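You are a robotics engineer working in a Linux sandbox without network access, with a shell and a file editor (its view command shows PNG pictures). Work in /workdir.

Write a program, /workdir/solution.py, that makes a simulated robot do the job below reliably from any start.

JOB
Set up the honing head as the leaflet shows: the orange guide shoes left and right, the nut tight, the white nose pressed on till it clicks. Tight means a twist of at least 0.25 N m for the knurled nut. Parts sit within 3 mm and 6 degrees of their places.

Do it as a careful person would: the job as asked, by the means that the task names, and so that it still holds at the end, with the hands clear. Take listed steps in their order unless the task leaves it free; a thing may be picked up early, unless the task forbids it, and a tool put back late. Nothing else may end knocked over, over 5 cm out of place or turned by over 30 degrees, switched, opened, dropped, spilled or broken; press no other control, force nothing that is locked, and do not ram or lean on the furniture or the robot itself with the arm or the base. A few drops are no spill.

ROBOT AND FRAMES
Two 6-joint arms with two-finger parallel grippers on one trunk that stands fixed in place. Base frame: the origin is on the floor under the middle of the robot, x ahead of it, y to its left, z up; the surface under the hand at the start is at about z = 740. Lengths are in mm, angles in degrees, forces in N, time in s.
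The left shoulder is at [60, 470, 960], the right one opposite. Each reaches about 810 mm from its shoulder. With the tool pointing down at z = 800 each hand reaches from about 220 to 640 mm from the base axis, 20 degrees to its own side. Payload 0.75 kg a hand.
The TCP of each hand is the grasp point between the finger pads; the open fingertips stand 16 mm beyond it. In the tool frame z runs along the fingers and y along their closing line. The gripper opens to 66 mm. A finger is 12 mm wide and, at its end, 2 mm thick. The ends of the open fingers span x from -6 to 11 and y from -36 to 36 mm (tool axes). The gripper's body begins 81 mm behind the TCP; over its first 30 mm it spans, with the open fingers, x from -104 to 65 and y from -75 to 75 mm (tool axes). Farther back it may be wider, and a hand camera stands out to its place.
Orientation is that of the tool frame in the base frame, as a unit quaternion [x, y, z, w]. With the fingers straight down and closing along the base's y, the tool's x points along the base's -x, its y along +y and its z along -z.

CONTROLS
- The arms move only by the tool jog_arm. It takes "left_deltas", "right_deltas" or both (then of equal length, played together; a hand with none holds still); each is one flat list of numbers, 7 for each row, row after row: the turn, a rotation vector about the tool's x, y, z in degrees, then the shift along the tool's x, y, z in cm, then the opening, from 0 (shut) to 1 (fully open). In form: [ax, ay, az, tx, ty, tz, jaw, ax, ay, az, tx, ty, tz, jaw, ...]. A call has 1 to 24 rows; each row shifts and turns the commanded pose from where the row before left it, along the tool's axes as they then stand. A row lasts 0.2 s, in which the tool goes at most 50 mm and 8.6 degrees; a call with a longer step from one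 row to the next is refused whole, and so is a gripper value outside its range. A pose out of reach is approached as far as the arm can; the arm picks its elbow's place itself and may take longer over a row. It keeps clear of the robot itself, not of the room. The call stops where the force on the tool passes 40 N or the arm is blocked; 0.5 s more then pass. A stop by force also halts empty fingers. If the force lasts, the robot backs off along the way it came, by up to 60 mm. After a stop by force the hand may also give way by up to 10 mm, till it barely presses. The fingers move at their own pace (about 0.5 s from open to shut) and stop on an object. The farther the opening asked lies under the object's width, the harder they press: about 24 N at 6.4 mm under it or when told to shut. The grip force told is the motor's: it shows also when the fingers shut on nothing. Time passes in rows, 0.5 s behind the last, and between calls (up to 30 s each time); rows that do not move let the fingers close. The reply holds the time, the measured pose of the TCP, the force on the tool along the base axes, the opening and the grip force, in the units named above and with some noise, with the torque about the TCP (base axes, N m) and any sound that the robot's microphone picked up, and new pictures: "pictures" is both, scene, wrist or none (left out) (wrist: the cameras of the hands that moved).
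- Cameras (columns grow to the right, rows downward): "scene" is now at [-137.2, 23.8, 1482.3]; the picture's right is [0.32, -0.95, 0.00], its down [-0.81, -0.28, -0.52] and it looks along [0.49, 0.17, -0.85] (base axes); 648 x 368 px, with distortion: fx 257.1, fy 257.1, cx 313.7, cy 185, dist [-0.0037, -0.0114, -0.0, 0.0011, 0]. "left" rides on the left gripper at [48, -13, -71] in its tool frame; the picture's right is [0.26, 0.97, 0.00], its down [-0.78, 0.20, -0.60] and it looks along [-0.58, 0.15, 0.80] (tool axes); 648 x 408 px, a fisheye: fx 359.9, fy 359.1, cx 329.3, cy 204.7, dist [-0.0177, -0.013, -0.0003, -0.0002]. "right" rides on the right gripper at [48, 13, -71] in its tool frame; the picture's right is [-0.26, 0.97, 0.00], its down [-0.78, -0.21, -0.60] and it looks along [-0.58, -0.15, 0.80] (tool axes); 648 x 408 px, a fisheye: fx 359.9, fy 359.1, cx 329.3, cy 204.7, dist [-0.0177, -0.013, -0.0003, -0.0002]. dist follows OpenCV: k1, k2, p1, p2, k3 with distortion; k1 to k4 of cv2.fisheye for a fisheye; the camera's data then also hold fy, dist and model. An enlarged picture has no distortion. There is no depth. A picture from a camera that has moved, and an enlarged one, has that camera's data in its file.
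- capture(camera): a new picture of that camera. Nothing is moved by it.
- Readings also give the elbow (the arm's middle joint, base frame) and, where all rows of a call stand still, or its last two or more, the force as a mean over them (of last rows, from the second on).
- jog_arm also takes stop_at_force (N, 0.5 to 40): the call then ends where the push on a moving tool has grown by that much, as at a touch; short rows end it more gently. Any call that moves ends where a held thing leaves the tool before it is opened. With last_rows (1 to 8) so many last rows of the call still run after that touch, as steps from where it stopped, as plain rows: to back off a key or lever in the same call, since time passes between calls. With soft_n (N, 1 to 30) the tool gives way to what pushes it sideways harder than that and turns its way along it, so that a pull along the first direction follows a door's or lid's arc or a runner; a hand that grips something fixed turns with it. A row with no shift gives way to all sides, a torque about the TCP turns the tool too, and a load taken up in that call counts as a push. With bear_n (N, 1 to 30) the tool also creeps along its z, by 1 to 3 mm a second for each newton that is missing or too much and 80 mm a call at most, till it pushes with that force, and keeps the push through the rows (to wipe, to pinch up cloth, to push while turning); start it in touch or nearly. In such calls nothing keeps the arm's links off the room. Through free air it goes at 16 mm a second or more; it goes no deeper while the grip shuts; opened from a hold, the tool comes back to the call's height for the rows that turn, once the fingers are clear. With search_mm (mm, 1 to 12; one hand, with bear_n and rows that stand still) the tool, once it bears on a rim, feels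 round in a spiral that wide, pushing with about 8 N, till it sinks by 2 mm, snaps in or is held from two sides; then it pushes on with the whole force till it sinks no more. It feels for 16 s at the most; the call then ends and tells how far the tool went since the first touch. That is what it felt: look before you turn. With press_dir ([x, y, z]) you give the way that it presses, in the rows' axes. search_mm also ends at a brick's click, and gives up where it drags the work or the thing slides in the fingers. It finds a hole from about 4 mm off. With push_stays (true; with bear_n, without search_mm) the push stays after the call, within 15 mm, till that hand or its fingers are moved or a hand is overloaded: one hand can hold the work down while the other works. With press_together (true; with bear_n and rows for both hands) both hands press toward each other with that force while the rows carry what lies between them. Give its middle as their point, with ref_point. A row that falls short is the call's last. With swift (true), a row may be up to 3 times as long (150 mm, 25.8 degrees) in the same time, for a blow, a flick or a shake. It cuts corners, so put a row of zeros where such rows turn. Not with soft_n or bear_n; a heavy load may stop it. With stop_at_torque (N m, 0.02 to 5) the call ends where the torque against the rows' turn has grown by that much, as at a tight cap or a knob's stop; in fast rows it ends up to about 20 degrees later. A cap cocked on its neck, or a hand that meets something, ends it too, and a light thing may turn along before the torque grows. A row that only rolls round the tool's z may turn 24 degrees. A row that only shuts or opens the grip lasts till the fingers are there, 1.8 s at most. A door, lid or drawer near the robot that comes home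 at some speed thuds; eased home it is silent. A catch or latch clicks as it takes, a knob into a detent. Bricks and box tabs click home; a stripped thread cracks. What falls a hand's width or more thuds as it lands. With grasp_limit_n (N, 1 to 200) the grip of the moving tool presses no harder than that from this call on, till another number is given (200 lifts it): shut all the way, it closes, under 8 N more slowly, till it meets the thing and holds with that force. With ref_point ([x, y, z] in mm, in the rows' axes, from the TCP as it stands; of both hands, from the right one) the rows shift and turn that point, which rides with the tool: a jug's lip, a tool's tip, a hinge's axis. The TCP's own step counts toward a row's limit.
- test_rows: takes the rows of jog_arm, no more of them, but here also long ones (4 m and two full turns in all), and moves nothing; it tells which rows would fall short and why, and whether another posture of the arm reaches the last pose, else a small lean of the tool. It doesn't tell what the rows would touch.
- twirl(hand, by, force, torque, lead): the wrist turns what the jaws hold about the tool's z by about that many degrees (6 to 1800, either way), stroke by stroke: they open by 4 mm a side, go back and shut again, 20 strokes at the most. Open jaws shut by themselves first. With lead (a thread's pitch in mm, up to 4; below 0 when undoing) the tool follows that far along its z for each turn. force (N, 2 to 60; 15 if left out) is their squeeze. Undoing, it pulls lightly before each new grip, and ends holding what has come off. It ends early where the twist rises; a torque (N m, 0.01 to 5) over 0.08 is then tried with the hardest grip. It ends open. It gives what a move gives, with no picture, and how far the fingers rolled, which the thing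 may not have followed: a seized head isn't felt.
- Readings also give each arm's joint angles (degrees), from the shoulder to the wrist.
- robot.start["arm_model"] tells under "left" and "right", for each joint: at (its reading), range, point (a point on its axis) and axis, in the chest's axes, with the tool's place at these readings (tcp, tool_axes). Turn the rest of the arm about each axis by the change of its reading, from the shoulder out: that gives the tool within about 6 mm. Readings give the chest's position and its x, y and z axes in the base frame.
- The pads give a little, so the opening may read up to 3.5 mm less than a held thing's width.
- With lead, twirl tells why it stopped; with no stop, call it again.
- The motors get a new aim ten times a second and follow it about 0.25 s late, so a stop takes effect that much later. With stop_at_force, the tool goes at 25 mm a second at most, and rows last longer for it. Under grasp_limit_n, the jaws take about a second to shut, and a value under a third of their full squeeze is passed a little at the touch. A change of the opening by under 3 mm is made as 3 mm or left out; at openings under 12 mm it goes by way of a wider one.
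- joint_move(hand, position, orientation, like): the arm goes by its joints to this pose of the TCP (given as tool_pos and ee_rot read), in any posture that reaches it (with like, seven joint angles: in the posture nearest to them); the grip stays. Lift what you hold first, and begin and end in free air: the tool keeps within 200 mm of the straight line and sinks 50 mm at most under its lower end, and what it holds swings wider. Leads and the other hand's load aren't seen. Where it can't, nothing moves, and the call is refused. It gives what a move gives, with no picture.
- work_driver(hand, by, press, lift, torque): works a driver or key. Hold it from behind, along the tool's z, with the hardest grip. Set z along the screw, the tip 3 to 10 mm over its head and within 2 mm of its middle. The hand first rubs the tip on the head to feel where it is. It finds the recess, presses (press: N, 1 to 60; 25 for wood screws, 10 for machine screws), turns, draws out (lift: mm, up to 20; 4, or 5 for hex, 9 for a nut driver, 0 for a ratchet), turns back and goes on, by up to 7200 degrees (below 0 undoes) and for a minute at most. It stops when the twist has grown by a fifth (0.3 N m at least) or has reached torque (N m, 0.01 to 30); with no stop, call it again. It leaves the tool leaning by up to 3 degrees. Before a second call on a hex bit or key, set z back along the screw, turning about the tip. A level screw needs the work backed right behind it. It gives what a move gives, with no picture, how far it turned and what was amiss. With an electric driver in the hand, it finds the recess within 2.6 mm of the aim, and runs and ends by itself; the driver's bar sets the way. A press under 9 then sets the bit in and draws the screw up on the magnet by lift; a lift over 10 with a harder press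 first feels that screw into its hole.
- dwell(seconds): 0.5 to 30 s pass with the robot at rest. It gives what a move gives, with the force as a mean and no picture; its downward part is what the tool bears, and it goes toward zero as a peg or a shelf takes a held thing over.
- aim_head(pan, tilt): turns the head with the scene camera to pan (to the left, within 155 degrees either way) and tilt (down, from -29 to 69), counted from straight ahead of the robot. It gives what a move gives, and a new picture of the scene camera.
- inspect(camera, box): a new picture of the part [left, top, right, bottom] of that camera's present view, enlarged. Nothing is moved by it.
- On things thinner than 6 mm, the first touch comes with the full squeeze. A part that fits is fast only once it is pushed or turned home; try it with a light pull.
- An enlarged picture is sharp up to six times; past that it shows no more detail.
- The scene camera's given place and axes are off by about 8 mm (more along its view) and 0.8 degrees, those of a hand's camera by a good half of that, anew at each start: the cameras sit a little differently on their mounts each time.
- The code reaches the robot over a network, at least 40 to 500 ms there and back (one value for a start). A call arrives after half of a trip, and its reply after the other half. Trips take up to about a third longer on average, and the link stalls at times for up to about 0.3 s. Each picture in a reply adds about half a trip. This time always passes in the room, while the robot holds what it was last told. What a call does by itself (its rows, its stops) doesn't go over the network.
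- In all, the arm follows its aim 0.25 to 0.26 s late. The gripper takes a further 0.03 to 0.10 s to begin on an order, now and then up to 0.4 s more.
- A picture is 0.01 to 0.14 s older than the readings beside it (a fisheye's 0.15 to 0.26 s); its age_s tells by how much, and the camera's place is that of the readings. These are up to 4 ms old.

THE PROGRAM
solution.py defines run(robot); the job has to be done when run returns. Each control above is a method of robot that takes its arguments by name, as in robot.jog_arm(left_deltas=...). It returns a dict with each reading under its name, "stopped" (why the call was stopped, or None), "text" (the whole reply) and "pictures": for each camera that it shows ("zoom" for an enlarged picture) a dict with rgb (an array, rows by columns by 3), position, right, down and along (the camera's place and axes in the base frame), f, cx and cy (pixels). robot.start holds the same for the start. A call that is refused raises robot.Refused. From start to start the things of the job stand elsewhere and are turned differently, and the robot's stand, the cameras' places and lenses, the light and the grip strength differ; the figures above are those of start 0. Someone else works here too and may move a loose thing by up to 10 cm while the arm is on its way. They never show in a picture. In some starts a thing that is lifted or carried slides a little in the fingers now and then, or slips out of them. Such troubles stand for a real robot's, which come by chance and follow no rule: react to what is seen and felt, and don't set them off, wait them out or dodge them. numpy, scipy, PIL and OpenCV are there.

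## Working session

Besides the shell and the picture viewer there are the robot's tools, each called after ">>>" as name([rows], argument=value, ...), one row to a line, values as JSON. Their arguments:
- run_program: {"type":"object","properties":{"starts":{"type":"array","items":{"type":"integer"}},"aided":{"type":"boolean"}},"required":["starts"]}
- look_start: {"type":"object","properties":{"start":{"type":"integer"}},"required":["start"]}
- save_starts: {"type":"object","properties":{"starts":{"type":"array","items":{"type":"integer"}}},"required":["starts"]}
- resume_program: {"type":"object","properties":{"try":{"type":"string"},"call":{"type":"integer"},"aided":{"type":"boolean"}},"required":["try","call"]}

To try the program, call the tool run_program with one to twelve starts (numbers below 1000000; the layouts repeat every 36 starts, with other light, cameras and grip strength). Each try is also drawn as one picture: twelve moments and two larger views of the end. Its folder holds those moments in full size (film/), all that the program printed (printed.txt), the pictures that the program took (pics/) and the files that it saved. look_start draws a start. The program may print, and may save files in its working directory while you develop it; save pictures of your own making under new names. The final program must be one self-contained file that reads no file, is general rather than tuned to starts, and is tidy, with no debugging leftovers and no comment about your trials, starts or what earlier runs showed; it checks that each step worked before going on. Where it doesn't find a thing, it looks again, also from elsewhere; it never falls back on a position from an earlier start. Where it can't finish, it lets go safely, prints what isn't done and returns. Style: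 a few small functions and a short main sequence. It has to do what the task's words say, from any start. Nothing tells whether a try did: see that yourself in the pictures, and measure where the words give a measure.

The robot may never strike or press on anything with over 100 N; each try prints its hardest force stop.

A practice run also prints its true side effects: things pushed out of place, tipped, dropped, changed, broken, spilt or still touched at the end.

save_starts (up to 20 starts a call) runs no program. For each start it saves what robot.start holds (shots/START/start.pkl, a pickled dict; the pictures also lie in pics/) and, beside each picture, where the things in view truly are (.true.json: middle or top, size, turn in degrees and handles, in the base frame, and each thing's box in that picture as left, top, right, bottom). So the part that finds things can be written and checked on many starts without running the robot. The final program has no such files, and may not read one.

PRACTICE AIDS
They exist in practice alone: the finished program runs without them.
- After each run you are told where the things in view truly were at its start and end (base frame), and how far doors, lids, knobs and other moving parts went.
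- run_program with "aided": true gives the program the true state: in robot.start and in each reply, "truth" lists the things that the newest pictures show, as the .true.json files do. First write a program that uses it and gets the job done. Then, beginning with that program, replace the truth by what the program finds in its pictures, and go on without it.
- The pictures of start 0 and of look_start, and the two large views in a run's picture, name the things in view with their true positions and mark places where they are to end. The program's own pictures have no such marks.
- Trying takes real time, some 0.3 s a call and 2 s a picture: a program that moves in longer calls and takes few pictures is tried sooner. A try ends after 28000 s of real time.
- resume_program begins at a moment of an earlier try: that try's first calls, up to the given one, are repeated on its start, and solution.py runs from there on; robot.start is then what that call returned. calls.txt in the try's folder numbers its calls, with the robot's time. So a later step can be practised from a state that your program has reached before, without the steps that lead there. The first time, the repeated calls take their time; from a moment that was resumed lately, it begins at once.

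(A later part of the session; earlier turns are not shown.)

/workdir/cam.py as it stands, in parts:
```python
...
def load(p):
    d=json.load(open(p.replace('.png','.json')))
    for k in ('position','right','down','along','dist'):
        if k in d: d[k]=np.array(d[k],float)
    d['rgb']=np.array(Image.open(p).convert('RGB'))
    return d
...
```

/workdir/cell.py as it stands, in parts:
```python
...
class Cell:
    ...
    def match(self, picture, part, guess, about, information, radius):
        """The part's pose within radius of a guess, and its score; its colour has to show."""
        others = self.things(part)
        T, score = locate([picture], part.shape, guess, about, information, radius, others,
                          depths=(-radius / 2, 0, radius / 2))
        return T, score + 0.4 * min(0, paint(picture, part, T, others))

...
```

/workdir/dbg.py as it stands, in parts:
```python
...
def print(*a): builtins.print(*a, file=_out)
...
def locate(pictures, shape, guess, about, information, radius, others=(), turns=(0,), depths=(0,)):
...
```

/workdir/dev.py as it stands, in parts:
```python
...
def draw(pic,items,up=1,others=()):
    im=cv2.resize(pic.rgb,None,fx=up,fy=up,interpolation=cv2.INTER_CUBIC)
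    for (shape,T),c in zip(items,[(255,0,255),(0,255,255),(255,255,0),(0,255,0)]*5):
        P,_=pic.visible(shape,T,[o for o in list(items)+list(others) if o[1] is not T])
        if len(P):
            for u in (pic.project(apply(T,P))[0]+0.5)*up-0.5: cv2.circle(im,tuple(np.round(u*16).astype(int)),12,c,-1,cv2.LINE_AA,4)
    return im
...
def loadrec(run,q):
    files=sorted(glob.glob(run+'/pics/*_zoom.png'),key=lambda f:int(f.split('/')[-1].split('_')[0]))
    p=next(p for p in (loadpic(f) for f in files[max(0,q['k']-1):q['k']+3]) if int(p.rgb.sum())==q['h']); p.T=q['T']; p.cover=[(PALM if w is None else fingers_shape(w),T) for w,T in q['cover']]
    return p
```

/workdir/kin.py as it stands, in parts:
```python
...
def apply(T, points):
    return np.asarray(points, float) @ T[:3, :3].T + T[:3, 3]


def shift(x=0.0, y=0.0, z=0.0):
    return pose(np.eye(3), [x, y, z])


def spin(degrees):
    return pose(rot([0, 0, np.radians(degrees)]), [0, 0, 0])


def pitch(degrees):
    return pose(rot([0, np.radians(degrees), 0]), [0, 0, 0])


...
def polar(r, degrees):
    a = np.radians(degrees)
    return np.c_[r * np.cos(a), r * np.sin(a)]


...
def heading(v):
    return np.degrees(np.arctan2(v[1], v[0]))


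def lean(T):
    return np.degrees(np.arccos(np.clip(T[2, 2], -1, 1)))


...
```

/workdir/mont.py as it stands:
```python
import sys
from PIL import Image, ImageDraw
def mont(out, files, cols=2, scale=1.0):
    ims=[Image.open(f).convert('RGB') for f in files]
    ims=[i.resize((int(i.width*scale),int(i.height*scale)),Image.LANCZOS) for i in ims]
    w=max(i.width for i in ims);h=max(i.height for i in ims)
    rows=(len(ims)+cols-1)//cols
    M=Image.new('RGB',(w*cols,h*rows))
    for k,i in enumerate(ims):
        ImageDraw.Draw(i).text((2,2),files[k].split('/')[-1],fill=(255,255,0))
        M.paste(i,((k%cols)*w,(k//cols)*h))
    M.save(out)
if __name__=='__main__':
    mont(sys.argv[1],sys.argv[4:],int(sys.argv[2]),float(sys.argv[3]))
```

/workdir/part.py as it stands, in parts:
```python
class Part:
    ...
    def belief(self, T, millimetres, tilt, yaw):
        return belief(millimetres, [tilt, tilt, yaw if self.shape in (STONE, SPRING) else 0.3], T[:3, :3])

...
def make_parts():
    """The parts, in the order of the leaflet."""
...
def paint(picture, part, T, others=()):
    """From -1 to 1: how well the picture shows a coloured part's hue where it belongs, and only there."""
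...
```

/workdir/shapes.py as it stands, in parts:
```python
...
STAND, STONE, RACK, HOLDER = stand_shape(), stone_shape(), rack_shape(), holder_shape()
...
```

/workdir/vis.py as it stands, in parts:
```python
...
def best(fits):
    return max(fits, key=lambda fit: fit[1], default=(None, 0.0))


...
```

View /workdir/v/m.png

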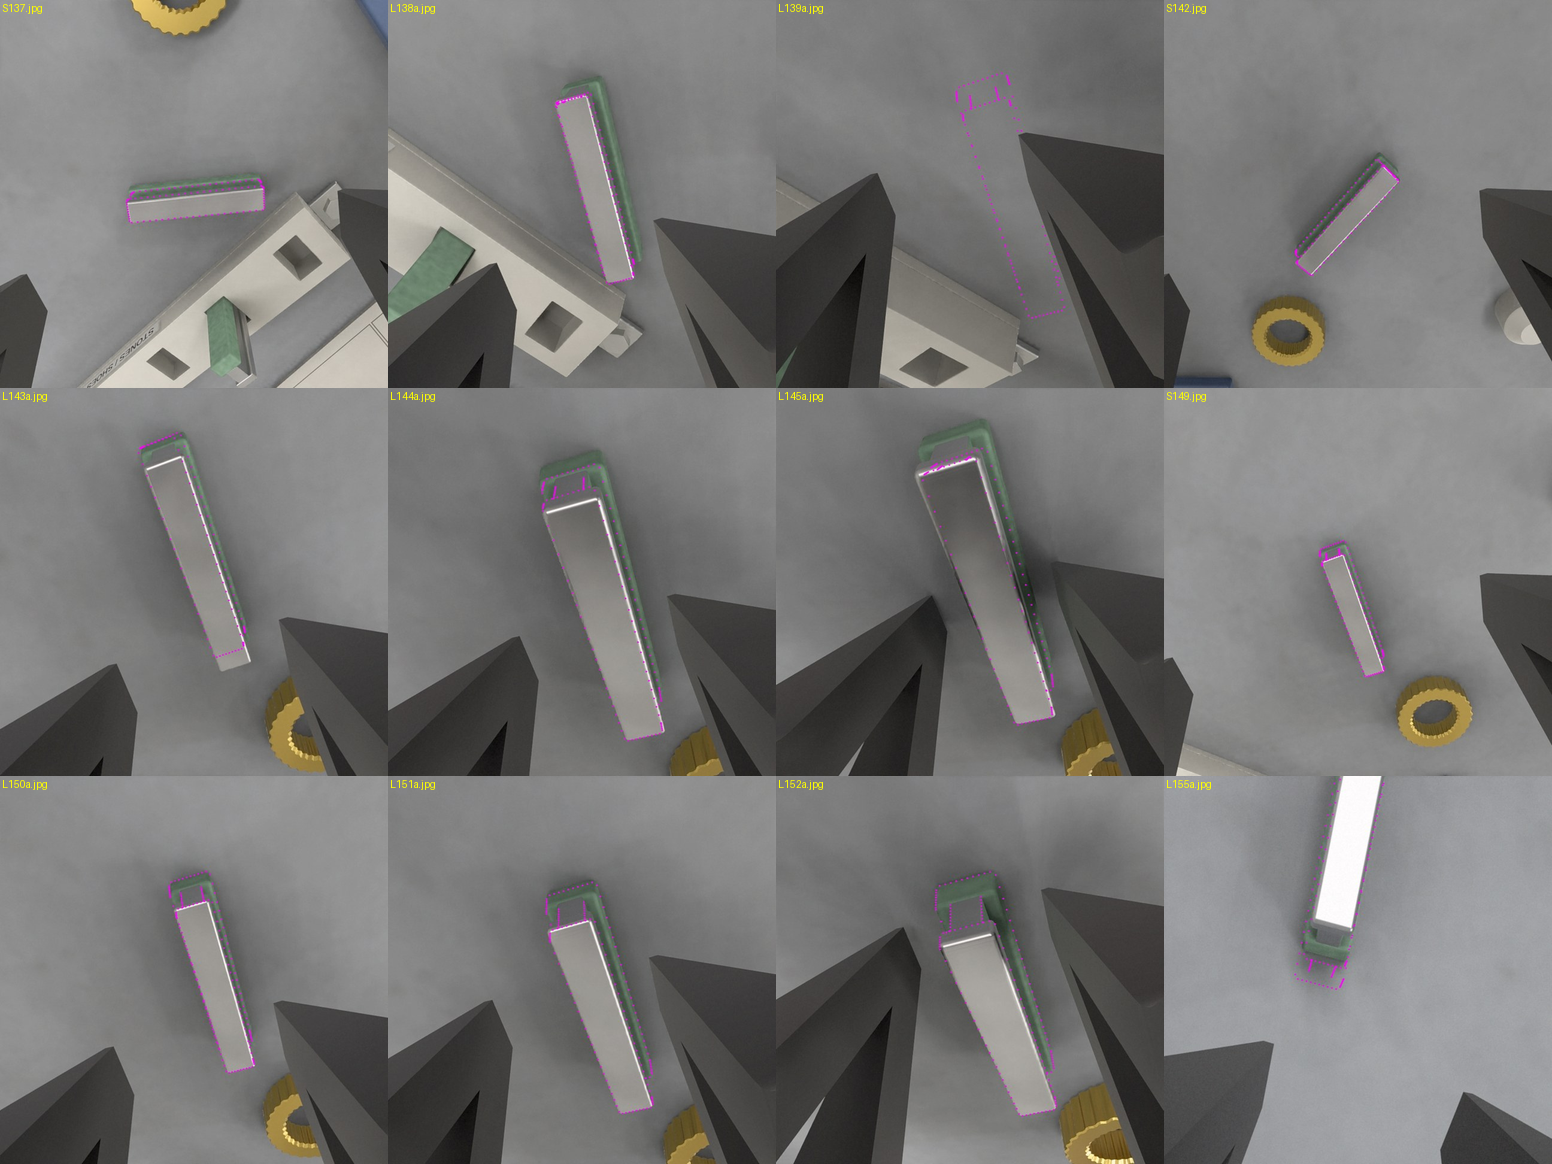

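View /workdir/v/m2.png

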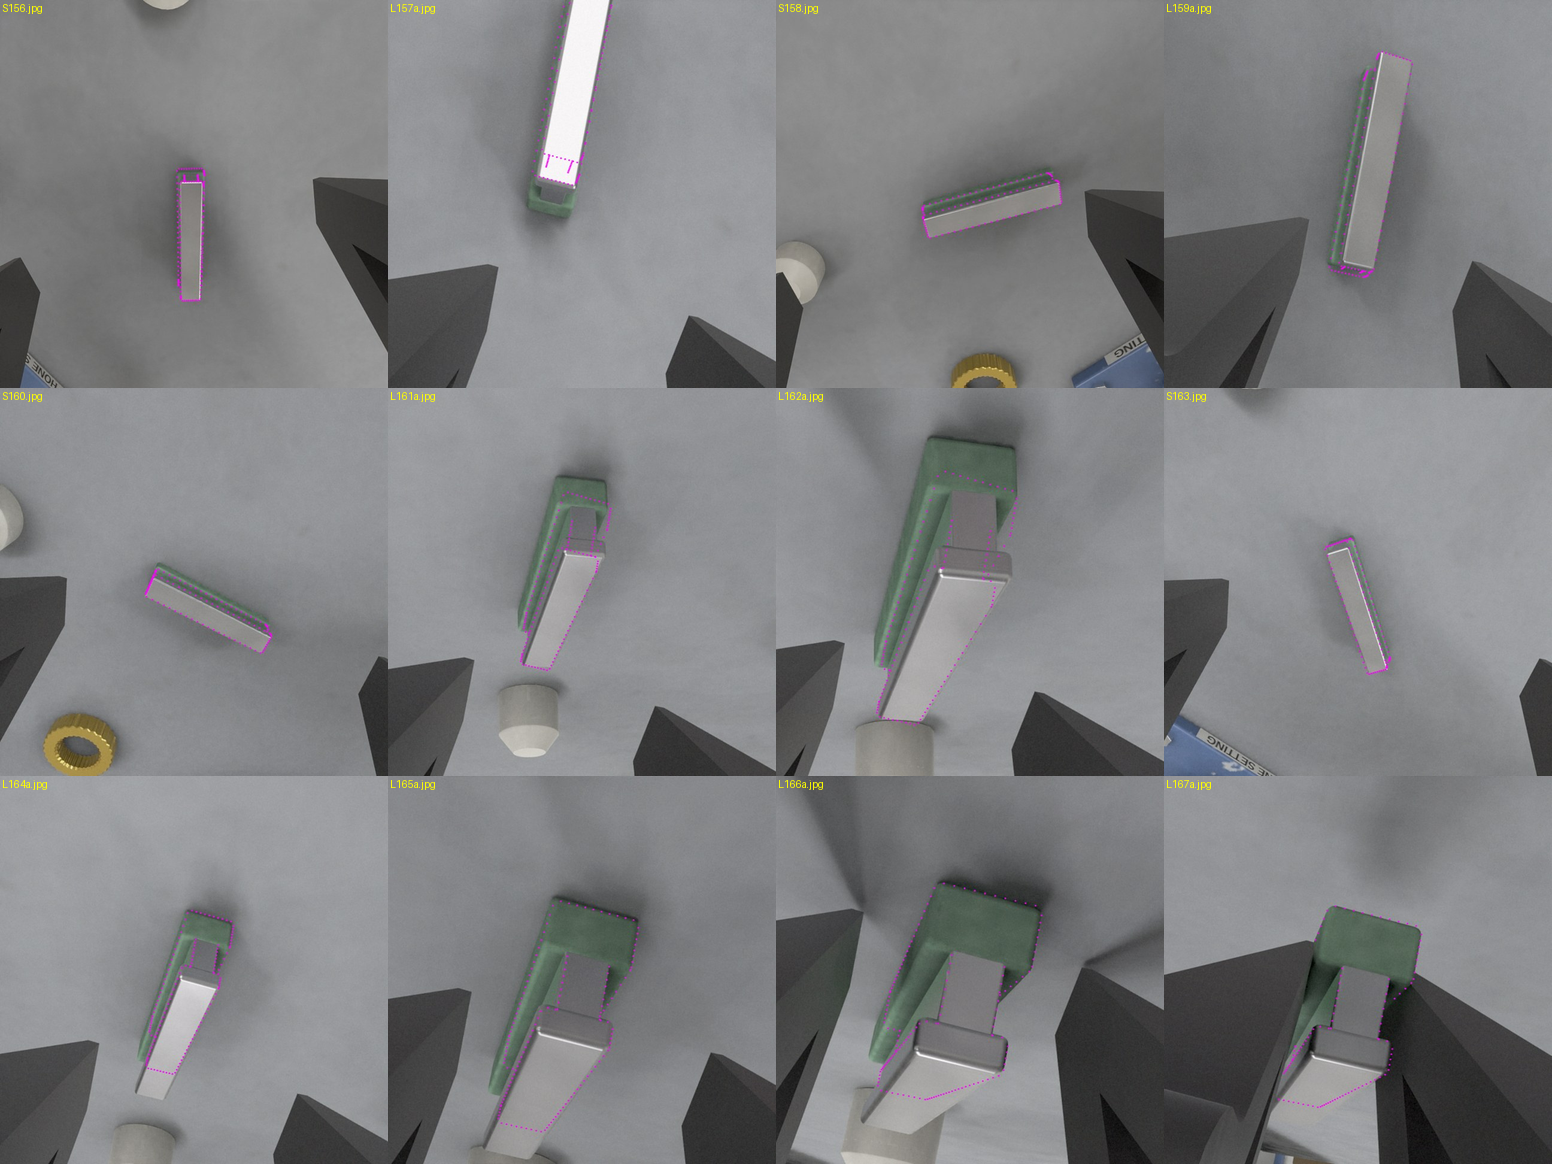

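```bash
cd /workdir && cat dev.py && cat shapes.py && cat v/b4.py && cat off.py
```

```text
import json,glob,pickle,sys
from PIL import Image
for f in ('kin.py','vis.py','shapes.py'): exec(open('/workdir/'+f).read())
np.set_printoptions(precision=2,suppress=True,linewidth=200)
def loadpic(p):
    d=json.load(open(p.replace('.png','.json')));d['rgb']=np.array(Image.open(p).convert('RGB'));return Picture(d)
def draw(pic,items,up=1,others=()):
    im=cv2.resize(pic.rgb,None,fx=up,fy=up,interpolation=cv2.INTER_CUBIC)
    for (shape,T),c in zip(items,[(255,0,255),(0,255,255),(255,255,0),(0,255,0)]*5):
        P,_=pic.visible(shape,T,[o for o in list(items)+list(others) if o[1] is not T])
        if len(P):
            for u in (pic.project(apply(T,P))[0]+0.5)*up-0.5: cv2.circle(im,tuple(np.round(u*16).astype(int)),12,c,-1,cv2.LINE_AA,4)
    return im
def sheet(out,ims,cols=3,scale=1):
    ims=[cv2.resize(i,None,fx=scale,fy=scale,interpolation=cv2.INTER_AREA) for i in ims]
    h=max(i.shape[0] for i in ims);w=max(i.shape[1] for i in ims);M=np.zeros((h*((len(ims)+cols-1)//cols),w*cols,3),np.uint8)
    for k,i in enumerate(ims): M[k//cols*h:k//cols*h+i.shape[0],k%cols*w:k%cols*w+i.shape[1]]=i
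    Image.fromarray(M).save(out)
def fitdims(build,dims,free,views,widths=(6,4,3,2,1.5,1,1),info=None,prior=1.0):
    """views: list of [picture,T]; joint fit of poses and dims"""
    dims=dict(dims);info=belief(30,10) if info is None else info
    for width in widths:
      for it in range(2):
        n=len(free)+6*len(views);H=np.zeros((n,n));g=np.zeros(n);H[:len(free),:len(free)]=np.eye(len(free))/prior**2;sc=[]
        for i,(pic,T) in enumerate(views):
            kw=getattr(pic,'kw',{})
            if i==0 or kw: S=build(**{**dims,**kw});Sd=[build(**{**dims,**kw,k:dims[k]+0.004}) for k in free]
            eye=apply(inv(T),pic.T[:3,3]);P,t=S.edges(eye);W=apply(T,P)
            keep=pic.inside(pic.project(W)[0])&~S.hides(eye,P,-0.12)
            for o,at in pic.cover: keep&=~o.hides(apply(inv(at),pic.T[:3,3]),apply(inv(at),W),0.3)
            D=[(s.edges(eye)[0][keep]-P[keep])/0.004@T[:3,:3].T if len(s.edges(eye)[0])==len(P) else 0*P[keep] for s in Sd]
            W=W[keep];px,v=pic.project(W);N=pic.normals(W,t[keep]@T[:3,:3].T);miss,st=pic.steps(px,N,int(2.5*width)+4)
            like=st*np.exp(-.5*(miss/width)**2);sh=like/(like.sum(1,keepdims=True)+.15)
            sl=(np.c_[N,-(N*v[:,:2]).sum(1)/v[:,2]]*pic.f/v[:,2:])@pic.T[:3,:3].T
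            J=np.c_[np.array([(d*sl).sum(1) for d in D]).reshape(len(free),len(W)).T,sl,np.cross(W-T[:3,3],sl)]
            ix=np.r_[np.arange(len(free)),len(free)+6*i+np.arange(6)]
            H[np.ix_(ix,ix)]+=(J.T*sh.sum(1))@J/width**2;g[ix]+=J.T@(sh*miss).sum(1)/width**2
            H[np.ix_(ix[-6:],ix[-6:])]+=info
            sc.append((st*np.exp(-.5*(miss/1.5)**2)).max(1).mean())
        x=np.linalg.solve(H,g)*1.3
        for k,d in zip(free,x): dims[k]+=d
        for i,v in enumerate(views): v[1]=twist(x[len(free)+6*i:][:6],v[1][:3,3])@v[1]
    print({k:round(float(v),2) for k,v in dims.items()},np.array(sc))
    return dims
def fitmulti(build,dims,free,groups,widths=(4,3,2,1.5,1,1,1),prior=1.0,its=2):
    """groups: list of [pictures,T,others]; one pose for each group"""
    dims=dict(dims);info=belief(30,10);nf=len(free)
    for width in widths:
      for it in range(its):
        n=nf+6*len(groups);H=np.zeros((n,n));g=np.zeros(n);H[:nf,:nf]=np.eye(nf)/prior**2;sc=[]
        S=build(**dims);Sd=[build(**{**dims,k:dims[k]+0.002}) for k in free]
        for i,(pics,T,others) in enumerate(groups):
          ix=np.r_[np.arange(nf),nf+6*i+np.arange(6)];H[np.ix_(ix[-6:],ix[-6:])]+=info
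          for pic in pics:
            eye=apply(inv(T),pic.T[:3,3]);P,t=S.edges(eye);W=apply(T,P)
            keep=pic.inside(pic.project(W)[0])&~S.hides(eye,P,-0.12)
            for o,at in [*pic.cover,*others]: keep&=~o.hides(apply(inv(at),pic.T[:3,3]),apply(inv(at),W),0.3)
            D=[(s.edges(eye)[0][keep]-P[keep])/0.002@T[:3,:3].T if len(s.edges(eye)[0])==len(P) else 0*P[keep] for s in Sd]
            W=W[keep];px,v=pic.project(W);N=pic.normals(W,t[keep]@T[:3,:3].T);miss,st=pic.steps(px,N,int(2.5*width)+4)
            like=st*np.exp(-.5*(miss/width)**2);sh=like/(like.sum(1,keepdims=True)+.15)
            sl=(np.c_[N,-(N*v[:,:2]).sum(1)/v[:,2]]*pic.f/v[:,2:])@pic.T[:3,:3].T
            J=np.c_[np.array([(d*sl).sum(1) for d in D]).reshape(nf,len(W)).T,sl,np.cross(W-T[:3,3],sl)]
            H[np.ix_(ix,ix)]+=(J.T*sh.sum(1))@J/width**2;g[ix]+=J.T@(sh*miss).sum(1)/width**2
            sc.append((st*np.exp(-.5*(miss/1.5)**2)).max(1).mean())
        x=np.linalg.solve(H,g)*1.3
        for k,d in zip(free,x): dims[k]+=d
        for i,v in enumerate(groups): v[1]=twist(x[nf+6*i:][:6],v[1][:3,3])@v[1]
    print({k:round(float(v),2) for k,v in dims.items()},np.array(sc))
    return dims
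def loadfit(run,n):
    """pictures, pose, others of a locate call"""
    d=pickle.load(open(f'{run}/L{n:03d}.pkl','rb')); files=sorted(glob.glob(run+'/pics/*_zoom.png'),key=lambda f:int(f.split('/')[-1].split('_')[0])); pics=[]
    for q in d['pics']:
        p=loadpic(files[q['k']+1]) if 'h' not in q else next(p for p in (loadpic(f) for f in files[q['k']:q['k']+3]) if int(p.rgb.sum())==q['h']); p.T=q['T']; p.cover=[(PALM if w is None else fingers_shape(w),T) for w,T in q['cover']]; pics.append(p)
    return [pics,d['T'],[(globals()[a],T) for a,T in d['others']]]
def loadrec(run,q):
    files=sorted(glob.glob(run+'/pics/*_zoom.png'),key=lambda f:int(f.split('/')[-1].split('_')[0]))
    p=next(p for p in (loadpic(f) for f in files[max(0,q['k']-1):q['k']+3]) if int(p.rgb.sum())==q['h']); p.T=q['T']; p.cover=[(PALM if w is None else fingers_shape(w),T) for w,T in q['cover']]
    return p


TABLE, PLATFORM_TOP, PLATFORM_FRONT = 740.0, 890.0, 150.0
FLANGE_TOP, SLOT_FOOT, BODY_TOP, NECK_TOP = 41.5, 51.7, 111.5, 133.9
SPRING_TOP, RING_TOP, THREAD_TOP, NOSE_FOOT, STEM_TOP = 97.2, 121.4, 127.4, 145.2, 158.7
STONE_RADIUS, PITCH = 23.6, 1.5


def stand_shape():
    """The bolted plate with the slotted body; the origin lies on the table, on the body's axis."""
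    s = Shape(1.5)
    s.box(-44.1, 44.1, -60.1, 60.1, 0, 9.6)
    for x in (-34, 34):
        for y in (-49.1, 49.1):
            corners = polar(5.66, np.arange(0, 360, 60)) + [x, y]
            s.block(np.c_[corners, [9.6] * 6], np.c_[corners, [14.15] * 6])
    s.round(21.55, 9.6, 21.55, 34, rims=(0,))
    s.round(30.8, 34, 30.8, 40.1)
    s.round(24.55, 40.1, 24.55, BODY_TOP, rims=(0,))
    s.round(11.7, BODY_TOP, 11.7, NECK_TOP - 1, rims=(1,))
    s.arc(8.35, NECK_TOP - 0.8)
    half = np.array([(24.3, 3.45, 52), (24.3, 3.45, BODY_TOP), (18.6, 3.45, BODY_TOP),
                     (18.6, 5.42, BODY_TOP), (13.55, 5.42, BODY_TOP)])
    for angle in range(30, 360, 60):
        s.arc(24.55, BODY_TOP, angle + 8.1, angle + 51.9)
        s.line(*apply(spin(angle), np.r_[half, half[::-1] * [1, -1, 1]]))
    return s


def stone_shape(block=True, carrier=True):
    """A stone or shoe, standing on its origin: a coloured block on a steel carrier whose T-head is toward +x."""
    s = Shape()
    if block:
        s.soft_box(-9.1, -1.74, -5.88, 5.88, 0, 59.4, 0.88)
    if carrier:
        s.box(-2.25, 5.95, -2.85, 2.85, 0.3, 59.1)
        s.soft_box(5.45, 9.6, -4.86, 4.86, 0.05, 59.35, 0.8)
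    return s


def rack_shape():
    s = Shape(1.5)
    s.box(-17.9, 17.9, -130, 130, 0, 20)
    for y in POCKETS:
        s.line(*[(a * 10.4, y + b * 6.9, 20) for a, b in ((1, 1), (1, -1), (-1, -1), (-1, 1), (1, 1))])
    return s


def ring_shape(outer, inner, height, edge, chamfer):
    s = Shape()
    s.ring((outer, edge), (outer, height - edge), (outer - edge, height), (inner + chamfer, height),
           (inner, height - chamfer), (inner, chamfer), (inner + chamfer, 0), (outer - edge, 0))
    return s


def holder_shape():
    s = Shape()
    s.box(-20.2, 20.2, -45.6, 45.6, 0, 30)
    for y in HOLES:
        s.line(*np.c_[polar(8.7, np.arange(0, 361, 10)) + [0, y], [30] * 37])
    return s


def spring_shape():
    s = Shape()
    turns = np.linspace(-4.225, 4.225, 250)
    heights = np.interp(turns, [-3.775, 3.775], [0.9, 44.6])
    s.wires.append((np.c_[polar(6.41, 360 * turns), heights], 0.95, 0))
    return s


def cone_shape():
    s = Shape()
    s.round(4.96, 0, 7.94, 11.84, rims=(0,))
    for lower, upper in (((7.94, 11.84), (7.94, 45.63)), ((7.94, 45.63), (7.44, 46.13)),
                         ((4.95, 46.13), (4.95, 60.5)), ((4.95, 60.5), (3.96, 61.5))):
        s.round(*lower, *upper, rims=(1,))
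    return s


def nose_shape():
    s = Shape()
    s.round(13, 0, 13, 17.5)
    s.round(13, 17.5, 7, 25.55, rims=(1,))
    s.arc(5.05, 0)
    s.arc(6.35, 0)
    return s


@lru_cache
def fingers_shape(width):
    """Both fingers; the origin lies midway between their tips."""
    s = Shape()
    for side in (-1, 1):
        tip, root = ([(x, side * (width / 2 + y), z) for x, y in ((x0, y0), (x1, y0), (x1, y1), (x0, y1))]
                     for x0, x1, y0, y1, z in ((-5, 5, 0, 1.65, 0), (-26.2, 17.1, 6, 27.6, -60)))
        s.block(tip, root, edges=False)
        s.line(root[0], *tip[:3], root[2])
    return s


def palm_shape():
    """The gripper's body and its camera, in the same frame as the fingers."""
    s = Shape(8)
    s.box(-109, 60, -75, 75, -127, -97)
    s.box(30, 62, -35, 35, -97, -77)
    s.box(-50, 50, -50, 50, -260, -127)
    return s


POCKETS, HOLES = np.arange(112.5, -113, -45), (-22.4, 22.4)
STAND, STONE, RACK, HOLDER = stand_shape(), stone_shape(), rack_shape(), holder_shape()
BLOCK, CARRIER = stone_shape(carrier=False), stone_shape(block=False)
BLACK, RED = ring_shape(29.65, 25.13, 10, 0.5, 1.2), ring_shape(28.73, 12.14, 9.94, 0.48, 1.49)
NUT = ring_shape(19.72, 12.06, 12.92, 0.28, 1.18)
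SPRING, CONE, NOSE, PALM = spring_shape(), cone_shape(), nose_shape(), palm_shape()
# spot on the recorded pictures of a run: python3 v/b4.py run n,n,n
exec(open('/workdir/dev.py').read())
exec(open('/workdir/part.py').read())
import time
cv2.setNumThreads(1)
parts=make_parts(); run=sys.argv[1]
for n in map(int,sys.argv[2].split(',')):
    d=pickle.load(open(f'{run}/S{n:03d}.pkl','rb')); part=parts[d['k']]; part.home=d['home']; picture=loadrec(run,d['pics'][0]); others=[(globals()[a],T) for a,T in d['others']]
    t=time.process_time(); T,s=spot(picture,part,d['place'],others)
    print(run[-1],n,part.name,f"{s:.2f} p{paint(picture,part,T,others):.1f}",apply(T,part.shape.middle).round(),f"lean {lean(T):.0f} (was {apply(d['T'],part.shape.middle).round()} {lean(d['T']):.0f})",f'{time.process_time()-t:.0f}s',flush=True)
    cv2.imwrite(f"v/cache/{run[-1]}S{n}.jpg",draw(picture,[(part.shape,T)],others=others)[...,::-1])
exec(open('/workdir/dev.py').read())
for f in ('arm.py','part.py','cell.py','work.py'): exec(compile(open('/workdir/'+f).read(),f,'exec'))
import time
class Fake:
    def __init__(s,k): s.start=pickle.load(open(f'/workdir/shots/{k}/start.pkl','rb'))
def fake_cell(k):
    cell=Cell(Fake(k)); cell.stand=shift(550,50,TABLE); cell.rack=shift(580,-200.5,TABLE); cell.holder=shift(620,240,TABLE)
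    t=json.load(open(glob.glob(f'/workdir/shots/{k}/**/*scene*.true.json',recursive=True)[0])); t=t if isinstance(t,list) else t['things']
    P=cell.parts
    for p,y in zip(P[1:7],POCKETS[::-1]): p.pose=p.home=cell.rack@shift(y=y,z=4)
    for p,y in zip(P[7:9],HOLES[::-1]): p.pose=p.home=cell.holder@shift(y=y,z=4)@spin(89)
    for i,n in ((0,'lower keeper'),(9,'upper keeper'),(10,'nut'),(11,'nose')):
        x=[x for x in t if n in x['name']]
        P[i].pose=shift(*x[0]['centre'][:2],TABLE) if x else None
    return cell
```

```bash
cd /workdir && mkdir -p old/r30 && cp kin.py vis.py shapes.py arm.py part.py cell.py work.py old/r30/ && cat > v/l1.py <<'E'
exec(open('/workdir/dev.py').read())
import re,os
out=[]
for run in sorted(glob.glob('/workdir/runs/02[5-9]_*')+glob.glob('/workdir/runs/03*_*')):
    if not os.path.exists(run+'/log.txt'): continue
    for l in open(run+'/log.txt'):
        m=re.match(r'  L(\d+) STONE s=([\d.]+) r=(\d+)',l)
        if m and m[3] in('25','6','4'):
            d=pickle.load(open(f'{run}/L{int(m[1]):03d}.pkl','rb'))
            if 45<lean(d['guess'])<135: out.append((run,int(m[1]),int(m[3]),float(m[2])))
pickle.dump(out,open('/workdir/v/lying.pkl','wb'))
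print(len(out)); print([(r[-11:],n,a,s) for r,n,a,s in out])
E
python3 v/l1.py
```

```text
65
[('/027_start5', 196, 25, 0.79), ('/027_start5', 197, 6, 0.85), ('/027_start5', 198, 4, 0.82), ('/027_start5', 201, 25, 0.74), ('/027_start5', 202, 6, 0.84), ('/027_start5', 204, 25, 0.75), ('/027_start5', 206, 25, 0.81), ('/027_start5', 207, 6, 0.82), ('/027_start5', 208, 4, 0.8), ('/027_start5', 210, 25, 0.74), ('/027_start5', 212, 25, 0.76), ('/027_start5', 214, 25, 0.82), ('/027_start9', 94, 25, 0.82), ('/027_start9', 95, 6, 0.76), ('/027_start9', 96, 4, 0.85), ('/027_start9', 99, 25, 0.85), ('/027_start9', 100, 6, 0.85), ('/027_start9', 101, 4, 0.91), ('/028_start6', 33, 25, 0.87), ('/028_start6', 34, 6, 0.86), ('/028_start6', 35, 4, 0.87), ('/028_start6', 127, 25, 0.87), ('/028_start6', 128, 6, 0.88), ('/028_start6', 129, 4, 0.87), ('/028_start8', 34, 25, 0.93), ('/028_start8', 35, 6, 0.92), ('/028_start8', 36, 4, 0.84), ('/028_start8', 39, 25, 0.65), ('/028_start8', 41, 25, 0.74), ('/028_start8', 42, 6, 0.72), ('/028_start8', 43, 4, 0.91), ('/028_start8', 46, 25, 0.84), ('/028_start8', 47, 6, 0.87), ('/028_start8', 48, 4, 0.94), ('/028_start8', 58, 25, 0.92), ('/028_start8', 59, 6, 0.87), ('/028_start8', 60, 4, 0.92), ('/028_start8', 63, 25, 0.93), ('/028_start8', 64, 6, 0.95), ('/028_start8', 65, 4, 0.82), ('/028_start8', 123, 25, 0.8), ('/028_start8', 124, 6, 0.79), ('/028_start8', 125, 4, 0.81), ('/028_start8', 156, 25, 0.75), ('/028_start8', 157, 6, 0.77), ('/028_start8', 158, 4, 0.86), ('029_start13', 74, 25, 0.84), ('029_start13', 75, 6, 0.85), ('029_start13', 76, 4, 0.88), ('030_start14', 138, 25, 0.81), ('030_start14', 139, 6, 0.04), ('030_start14', 143, 25, 0.78), ('030_start14', 144, 6, 0.66), ('030_start14', 145, 4, 0.6), ('030_start14', 150, 25, 0.68), ('030_start14',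 151, 6, 0.59), ('030_start14', 152, 4, 0.75), ('030_start14', 155, 25, 0.46), ('030_start14', 157, 25, 0.61), ('030_start14', 159, 25, 0.64), ('030_start14', 161, 25, 0.55), ('030_start14', 162, 6, 0.47), ('030_start14', 164, 25, 0.68), ('030_start14', 165, 6, 0.57), ('030_start14', 166, 4, 0.51)]
```

```bash
cd /workdir && cat > v/l2.py <<'E'
exec(open('/workdir/dev.py').read())
exec(open('/workdir/part.py').read())
cv2.setNumThreads(1)
parts=make_parts()
def match(picture, part, guess, about, information, radius, others):
    T, score = locate([picture], part.shape, guess, about, information, radius, others, depths=(-radius / 2, 0, radius / 2))
    return T, score + 0.4 * min(0, paint(picture, part, T, others))
def laid(part,T,side):
    attitude = spin(heading(T[:, 2])) @ pitch(90) @ spin(-side)
    return shift(*apply(T, part.shape.middle) - apply(attitude, part.shape.middle)) @ attitude
L=pickle.load(open('/workdir/v/lying.pkl','rb'))
ims=[]
for run,n,r,s in L[int(sys.argv[1]):int(sys.argv[2])]:
    d=pickle.load(open(f'{run}/L{n:03d}.pkl','rb')); pic=loadrec(run,d['pics'][0]); others=[(globals()[a],T) for a,T in d['others']]
    G=d['guess']; part=max((parts[1],parts[3]),key=lambda p:paint(pic,p,d['T'],others)); mid=apply(G,part.shape.middle)
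    s0=s+0.4*min(0,paint(pic,part,d['T'],others))
    res=[]
    for side in (0,85,180,-85):
        res.append(best(match(pic,part,laid(part,G,side)@shift(z=a),mid,belief(r/2,[1,1,8]),r,others) for a in (0,)))
    T,sc=best(res)
    roll=lambda T: heading(-T[2,:2])
    print(run[-11:],n,r,f"old {s0:.2f} p{paint(pic,part,d['T'],others):.1f} lean {lean(d['T']):.0f} roll {roll(d['T']):.0f} z {apply(d['T'],part.shape.middle)[2]:.0f} | new",np.array([x[1] for x in res]),f"p{paint(pic,part,T,others):.1f} lean {lean(T):.0f} roll {roll(T):.0f} z {apply(T,part.shape.middle)[2]:.0f}",flush=True)
    cv2.imwrite(f"v/cache/ly{run[-2:]}_{n}.jpg",draw(pic,[(part.shape,T)],others=others)[...,::-1])
E
(python3 v/l2.py 0 33 > v/o1.txt &) ; python3 v/l2.py 33 65 > v/o2.txt; sleep 5; cat v/o1.txt v/o2.txt
```

```text
/027_start5 196 25 old 0.79 p0.7 lean 90 roll -179 z 750 | new [0.41 0.26 0.79 0.  ] p0.7 lean 90 roll -179 z 750
/027_start5 197 6 old 0.85 p0.8 lean 90 roll -179 z 750 | new [ 0.32  0.09  0.85 -0.09] p0.8 lean 90 roll -179 z 750
/027_start5 198 4 old 0.82 p0.8 lean 90 roll -178 z 750 | new [ 0.31  0.11  0.82 -0.07] p0.8 lean 90 roll -178 z 750
/027_start5 201 25 old 0.54 p-0.5 lean 87 roll 179 z 750 | new [0.31 0.05 0.62 0.11] p-0.3 lean 87 roll 180 z 750
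/027_start5 202 6 old 0.84 p0.1 lean 90 roll 180 z 748 | new [0.43 0.06 0.83 0.14] p0.1 lean 90 roll 180 z 748
/027_start5 204 25 old 0.75 p0.3 lean 87 roll -178 z 750 | new [0.17 0.1  0.75 0.1 ] p0.3 lean 87 roll -178 z 749
/027_start5 206 25 old 0.81 p0.4 lean 87 roll 179 z 751 | new [0.46 0.12 0.83 0.07] p0.4 lean 87 roll 179 z 751
/027_start5 207 6 old 0.82 p0.1 lean 90 roll 180 z 749 | new [ 0.47 -0.03  0.82  0.15] p0.1 lean 90 roll 180 z 749
/027_start5 208 4 old 0.58 p-0.6 lean 90 roll 180 z 749 | new [ 0.28 -0.1   0.64  0.  ] p-0.4 lean 90 roll 180 z 749
/027_start5 210 25 old 0.74 p0.3 lean 87 roll -178 z 749 | new [0.15 0.13 0.74 0.33] p0.3 lean 87 roll -179 z 749
/027_start5 212 25 old 0.76 p0.3 lean 87 roll 180 z 750 | new [0.17 0.09 0.72 0.3 ] p0.3 lean 87 roll 180 z 750
/027_start5 214 25 old 0.82 p0.3 lean 87 roll -178 z 749 | new [0.36 0.14 0.82 0.08] p0.3 lean 87 roll -178 z 749
/027_start9 94 25 old 0.82 p0.9 lean 89 roll -84 z 750 | new [ 0.34 -0.12  0.43  0.83] p0.9 lean 90 roll -84 z 750
/027_start9 95 6 old 0.76 p0.8 lean 91 roll -84 z 749 | new [0.29 0.   0.23 0.79] p0.8 lean 91 roll -83 z 749
/027_start9 96 4 old 0.85 p0.8 lean 90 roll -86 z 749 | new [0.22 0.02 0.11 0.85] p0.8 lean 90 roll -86 z 749
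/027_start9 99 25 old 0.85 p0.9 lean 89 roll -85 z 744 | new [0.61 0.14 0.02 0.85] p0.9 lean 90 roll -85 z 745
/027_start9 100 6 old 0.85 p0.9 lean 87 roll -84 z 747 | new [0.28 0.16 0.66 0.84] p0.9 lean 88 roll -84 z 747
/027_start9 101 4 old 0.91 p0.9 lean 90 roll -84 z 744 | new [0.55 0.21 0.77 0.91] p0.9 lean 90 roll -84 z 744
/028_start6 33 25 old 0.87 p0.9 lean 89 roll 1 z 750 | new [ 0.87  0.24  0.06 -0.07] p0.9 lean 89 roll 1 z 750
/028_start6 34 6 old 0.86 p0.9 lean 89 roll 1 z 750 | new [ 0.86 -0.21  0.03 -0.1 ] p0.9 lean 89 roll 1 z 750
/028_start6 35 4 old 0.87 p0.8 lean 89 roll 0 z 750 | new [ 0.87 -0.01 -0.03 -0.07] p0.8 lean 89 roll 0 z 750
/028_start6 127 25 old 0.87 p0.9 lean 57 roll -91 z 764 | new [0.22 0.06 0.78 0.42] p0.0 lean 89 roll -178 z 687
/028_start6 128 6 old 0.88 p0.8 lean 57 roll -91 z 763 | new [ 0.21 -0.01  0.41  0.45] p0.7 lean 90 roll -85 z 767
/028_start6 129 4 old 0.87 p0.8 lean 57 roll -91 z 762 | new [ 0.14 -0.03  0.47  0.43] p0.0 lean 89 roll -179 z 765
/028_start8 34 25 old 0.93 p0.0 lean 90 roll -180 z 751 | new [0.4  0.23 0.93 0.15] p0.0 lean 90 roll -180 z 751
/028_start8 35 6 old 0.92 p0.0 lean 89 roll -180 z 751 | new [0.38 0.12 0.92 0.2 ] p0.0 lean 90 roll -180 z 751
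/028_start8 36 4 old 0.84 p0.6 lean 89 roll -180 z 751 | new [0.46 0.15 0.84 0.18] p0.6 lean 89 roll -180 z 751
/028_start8 39 25 old 0.47 p-0.4 lean 92 roll -177 z 745 | new [0.45 0.09 0.47 0.11] p-0.4 lean 91 roll -177 z 745
/028_start8 41 25 old 0.68 p-0.1 lean 85 roll -179 z 748 | new [0.38 0.11 0.75 0.14] p0.5 lean 90 roll -180 z 751
/028_start8 42 6 old 0.72 p0.6 lean 86 roll 179 z 748 | new [0.59 0.09 0.75 0.17] p0.6 lean 89 roll 179 z 749
/028_start8 43 4 old 0.91 p0.8 lean 91 roll -180 z 747 | new [0.56 0.2  0.91 0.35] p0.8 lean 91 roll -180 z 747
/028_start8 46 25 old 0.84 p0.5 lean 85 roll -180 z 752 | new [0.4  0.06 0.87 0.24] p0.5 lean 87 roll 180 z 753
/028_start8 47 6 old 0.87 p0.0 lean 89 roll 179 z 753 | new [0.64 0.08 0.89 0.2 ] p0.0 lean 89 roll 179 z 753
/028_start8 48 4 old 0.94 p0.0 lean 91 roll 177 z 753 | new [0.73 0.14 0.91 0.48] p0.8 lean 91 roll 179 z 753
/028_start8 58 25 old 0.92 p0.9 lean 90 roll 84 z 747 | new [0.48 0.92 0.42 0.2 ] p0.9 lean 90 roll 84 z 747
/028_start8 59 6 old 0.87 p0.8 lean 90 roll 81 z 750 | new [0.56 0.86 0.39 0.22] p0.8 lean 90 roll 85 z 748
/028_start8 60 4 old 0.92 p0.8 lean 90 roll 82 z 749 | new [0.8  0.94 0.03 0.14] p0.8 lean 90 roll 85 z 747
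/028_start8 63 25 old 0.93 p0.9 lean 91 roll 85 z 748 | new [0.22 0.93 0.6  0.07] p0.9 lean 91 roll 85 z 748
/028_start8 64 6 old 0.95 p0.8 lean 91 roll 84 z 748 | new [0.67 0.95 0.3  0.18] p0.8 lean 91 roll 84 z 748
/028_start8 65 4 old 0.82 p0.8 lean 91 roll 80 z 749 | new [0.54 0.91 0.49 0.12] p0.8 lean 90 roll 84 z 748
/028_start8 123 25 old 0.80 p0.9 lean 62 roll 2 z 764 | new [ 0.54 -0.05 -0.55  0.14] p0.6 lean 89 roll 1 z 759
/028_start8 124 6 old 0.79 p0.9 lean 62 roll 2 z 764 | new [ 0.59 -0.08  0.22  0.4 ] p0.7 lean 91 roll -0 z 766
/028_start8 125 4 old 0.81 p0.9 lean 61 roll 2 z 764 | new [ 0.52  0.08  0.34 -0.07] p0.3 lean 90 roll 0 z 764
/028_start8 156 25 old 0.75 p0.9 lean 90 roll -0 z 754 | new [ 0.75 -0.12  0.16  0.13] p0.9 lean 90 roll -0 z 754
/028_start8 157 6 old 0.77 p0.9 lean 90 roll -0 z 754 | new [ 0.77 -0.13  0.22  0.32] p0.9 lean 90 roll -0 z 754
/028_start8 158 4 old 0.86 p0.9 lean 90 roll -0 z 753 | new [ 0.86 -0.18  0.13  0.38] p0.9 lean 90 roll -0 z 753
029_start13 74 25 old 0.84 p0.9 lean 90 roll -0 z 756 | new [ 0.84  0.38  0.48 -0.08] p0.9 lean 90 roll -0 z 756
029_start13 75 6 old 0.85 p0.8 lean 90 roll 0 z 756 | new [ 0.85  0.37  0.21 -0.12] p0.8 lean 90 roll 0 z 756
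029_start13 76 4 old 0.88 p0.6 lean 90 roll 0 z 755 | new [ 0.88  0.37  0.03 -0.17] p0.6 lean 90 roll 0 z 755
030_start14 138 25 old 0.81 p0.0 lean 99 roll 166 z 743 | new [0.23 0.04 0.36 0.1 ] p-0.8 lean 90 roll 179 z 740
030_start14 139 6 old -0.16 p-0.5 lean 95 roll 164 z 742 | new [-0.32 -0.3  -0.26 -0.3 ] p-0.8 lean 89 roll -180 z 740
030_start14 143 25 old 0.60 p-0.5 lean 78 roll 180 z 740 | new [0.2  0.46 0.51 0.04] p-0.5 lean 90 roll 180 z 741
030_start14 144 6 old 0.53 p-0.3 lean 83 roll -180 z 746 | new [ 0.16  0.25  0.72 -0.09] p0.2 lean 90 roll -178 z 750
030_start14 145 4 old 0.29 p-0.8 lean 79 roll 180 z 744 | new [ 0.13  0.06  0.28 -0.04] p-0.8 lean 91 roll -180 z 747
030_start14 150 25 old 0.68 p0.5 lean 84 roll 178 z 758 | new [0.41 0.03 0.77 0.09] p0.0 lean 91 roll 178 z 747
030_start14 151 6 old 0.59 p0.8 lean 86 roll 180 z 755 | new [ 0.09 -0.04  0.7   0.13] p0.8 lean 89 roll -180 z 754
030_start14 152 4 old 0.75 p0.8 lean 89 roll -180 z 753 | new [ 0.1  -0.1   0.75  0.14] p0.8 lean 89 roll -180 z 753
030_start14 155 25 old 0.26 p-0.5 lean 90 roll -180 z 752 | new [ 0.07  0.03  0.26 -0.01] p-0.5 lean 92 roll -180 z 752
030_start14 157 25 old 0.41 p-0.5 lean 94 roll -180 z 754 | new [0.14 0.06 0.55 0.1 ] p-0.5 lean 90 roll -180 z 754
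030_start14 159 25 old 0.64 p0.8 lean 87 roll 175 z 754 | new [ 0.53 -0.02  0.76  0.13] p0.8 lean 90 roll 176 z 750
030_start14 161 25 old 0.55 p0.7 lean 89 roll -169 z 753 | new [0.14 0.08 0.71 0.01] p0.8 lean 90 roll -180 z 755
030_start14 162 6 old 0.47 p0.8 lean 89 roll -170 z 753 | new [ 0.09  0.24  0.55 -0.05] p0.8 lean 90 roll 179 z 749
030_start14 164 25 old 0.68 p0.8 lean 82 roll -180 z 745 | new [0.39 0.28 0.77 0.12] p0.8 lean 89 roll 180 z 756
030_start14 165 6 old 0.57 p0.8 lean 84 roll 179 z 751 | new [-0.01 -0.18  0.58 -0.04] p0.8 lean 90 roll 180 z 751
030_start14 166 4 old 0.51 p0.8 lean 83 roll 178 z 752 | new [ 0.07 -0.04  0.72 -0.13] p0.8 lean 90 roll 180 z 755
```

```bash
cd /workdir && python3 - <<'E'
s=open('v/l2.py').read()
a=s.index("    res=[]"); b=s.index("    roll=lambda")
s=s[:a]+'''    side=max((0,85,180,-85),key=lambda a:polar(1,a)[0]@-G[2,:2])
    T1,s1=match(pic,part,laid(part,G,side),mid,belief(r/2,[1,1,8]),r,others)
    gs=[laid(part,T1,side)@shift(z=a) for a in range(-15,16,5)]
    res=[(T1,s1)]+[match(pic,part,g,apply(g,part.shape.middle),belief(4,[1,1,8]),4,others) for g in gs]
    T,sc=best(res)
'''+s[b:]
s=s.replace("L[int(sys.argv[1]):int(sys.argv[2])]","[x for x in L if x[3]<0.82 or '030' in x[0] or x[1] in (201,208)][int(sys.argv[1])::2]")
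open('v/l3.py','w').write(s)
E
(python3 v/l3.py 0 > v/o1.txt &) ; python3 v/l3.py 1 > v/o2.txt; sleep 8; cat v/o1.txt v/o2.txt | sort; python3 mont.py v/m.png 5 0.5 $(for n in 138 143 144 145 150 151 152 155 157 159 161 162 164 165 166; do echo v/cache/ly14_$n.jpg; done)
```

```text
/027_start5 196 25 old 0.79 p0.7 lean 90 roll -179 z 750 | new [0.79 0.37 0.69 0.78 0.79 0.78 0.46 0.34] p0.7 lean 90 roll -179 z 750
/027_start5 201 25 old 0.54 p-0.5 lean 87 roll 179 z 750 | new [0.62 0.06 0.3  0.42 0.64 0.62 0.16 0.24] p-0.3 lean 87 roll 180 z 750
/027_start5 204 25 old 0.75 p0.3 lean 87 roll -178 z 750 | new [0.75 0.38 0.4  0.75 0.76 0.76 0.19 0.27] p0.3 lean 87 roll -178 z 749
/027_start5 206 25 old 0.81 p0.4 lean 87 roll 179 z 751 | new [0.83 0.5  0.49 0.83 0.83 0.83 0.48 0.42] p0.4 lean 87 roll 179 z 751
/027_start5 208 4 old 0.58 p-0.6 lean 90 roll 180 z 749 | new [0.64 0.31 0.46 0.62 0.64 0.64 0.36 0.32] p-0.4 lean 90 roll 180 z 749
/027_start5 210 25 old 0.74 p0.3 lean 87 roll -178 z 749 | new [0.74 0.25 0.45 0.74 0.74 0.75 0.29 0.28] p0.3 lean 87 roll 180 z 751
/027_start5 212 25 old 0.76 p0.3 lean 87 roll 180 z 750 | new [0.72 0.27 0.41 0.4  0.75 0.75 0.21 0.26] p0.3 lean 87 roll 179 z 751
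/027_start9 95 6 old 0.76 p0.8 lean 91 roll -84 z 749 | new [0.79 0.41 0.44 0.63 0.79 0.53 0.61 0.62] p0.8 lean 91 roll -83 z 749
/028_start8 123 25 old 0.80 p0.9 lean 62 roll 2 z 764 | new [0.54 0.6  0.54 0.59 0.6  0.46 0.47 0.56] p0.8 lean 90 roll 0 z 756
/028_start8 124 6 old 0.79 p0.9 lean 62 roll 2 z 764 | new [0.59 0.37 0.4  0.55 0.59 0.58 0.51 0.45] p0.7 lean 91 roll -0 z 766
/028_start8 125 4 old 0.81 p0.9 lean 61 roll 2 z 764 | new [0.52 0.52 0.48 0.59 0.61 0.5  0.51 0.48] p0.6 lean 90 roll 1 z 759
/028_start8 156 25 old 0.75 p0.9 lean 90 roll -0 z 754 | new [0.75 0.66 0.66 0.74 0.75 0.75 0.48 0.41] p0.9 lean 90 roll -0 z 754
/028_start8 157 6 old 0.77 p0.9 lean 90 roll -0 z 754 | new [0.77 0.61 0.77 0.77 0.77 0.77 0.48 0.43] p0.9 lean 90 roll -0 z 754
/028_start8 39 25 old 0.47 p-0.4 lean 92 roll -177 z 745 | new [0.47 0.27 0.25 0.45 0.5  0.68 0.49 0.3 ] p0.2 lean 88 roll -180 z 752
/028_start8 41 25 old 0.68 p-0.1 lean 85 roll -179 z 748 | new [0.75 0.19 0.32 0.74 0.74 0.74 0.23 0.19] p0.5 lean 90 roll -180 z 751
/028_start8 42 6 old 0.72 p0.6 lean 86 roll 179 z 748 | new [0.75 0.44 0.47 0.74 0.74 0.82 0.46 0.45] p0.6 lean 91 roll 179 z 745
030_start14 138 25 old 0.81 p0.0 lean 99 roll 166 z 743 | new [0.36 0.15 0.27 0.32 0.36 0.36 0.15 0.09] p-0.8 lean 90 roll 179 z 740
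030_start14 139 6 old -0.16 p-0.5 lean 95 roll 164 z 742 | new [-0.26 -0.23 -0.23 -0.24 -0.26 -0.27 -0.26 -0.27] p-0.8 lean 91 roll -179 z 740
030_start14 143 25 old 0.60 p-0.5 lean 78 roll 180 z 740 | new [0.51 0.4  0.35 0.81 0.74 0.51 0.29 0.16] p0.0 lean 90 roll -178 z 750
030_start14 144 6 old 0.53 p-0.3 lean 83 roll -180 z 746 | new [0.72 0.16 0.53 0.71 0.71 0.71 0.23 0.15] p0.2 lean 90 roll -178 z 750
030_start14 145 4 old 0.29 p-0.8 lean 79 roll 180 z 744 | new [0.28 0.26 0.38 0.32 0.28 0.28 0.07 0.04] p-0.8 lean 91 roll 180 z 753
030_start14 150 25 old 0.68 p0.5 lean 84 roll 178 z 758 | new [0.77 0.36 0.42 0.78 0.78 0.78 0.59 0.26] p0.0 lean 91 roll 178 z 747
030_start14 151 6 old 0.59 p0.8 lean 86 roll 180 z 755 | new [0.7  0.44 0.44 0.7  0.69 0.7  0.44 0.41] p0.8 lean 89 roll -180 z 754
030_start14 152 4 old 0.75 p0.8 lean 89 roll -180 z 753 | new [0.75 0.49 0.62 0.75 0.75 0.75 0.45 0.37] p0.8 lean 89 roll -180 z 753
030_start14 155 25 old 0.26 p-0.5 lean 90 roll -180 z 752 | new [0.26 0.37 0.54 0.55 0.36 0.25 0.21 0.2 ] p-0.5 lean 90 roll -180 z 755
030_start14 157 25 old 0.41 p-0.5 lean 94 roll -180 z 754 | new [0.55 0.33 0.42 0.5  0.55 0.55 0.4  0.3 ] p-0.5 lean 90 roll -180 z 754
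030_start14 159 25 old 0.64 p0.8 lean 87 roll 175 z 754 | new [0.76 0.37 0.42 0.76 0.76 0.76 0.47 0.46] p0.8 lean 91 roll 176 z 750
030_start14 161 25 old 0.55 p0.7 lean 89 roll -169 z 753 | new [0.71 0.66 0.63 0.71 0.71 0.71 0.49 0.49] p0.8 lean 90 roll -180 z 755
030_start14 162 6 old 0.47 p0.8 lean 89 roll -170 z 753 | new [0.55 0.54 0.61 0.61 0.55 0.76 0.54 0.42] p0.8 lean 90 roll 180 z 756
030_start14 164 25 old 0.68 p0.8 lean 82 roll -180 z 745 | new [0.77 0.52 0.68 0.77 0.76 0.77 0.56 0.48] p0.8 lean 89 roll 180 z 756
030_start14 165 6 old 0.57 p0.8 lean 84 roll 179 z 751 | new [0.58 0.56 0.54 0.61 0.57 0.78 0.76 0.47] p0.8 lean 90 roll 180 z 756
030_start14 166 4 old 0.51 p0.8 lean 83 roll 178 z 752 | new [0.72 0.53 0.52 0.82 0.82 0.82 0.44 0.42] p0.8 lean 90 roll 180 z 755
```

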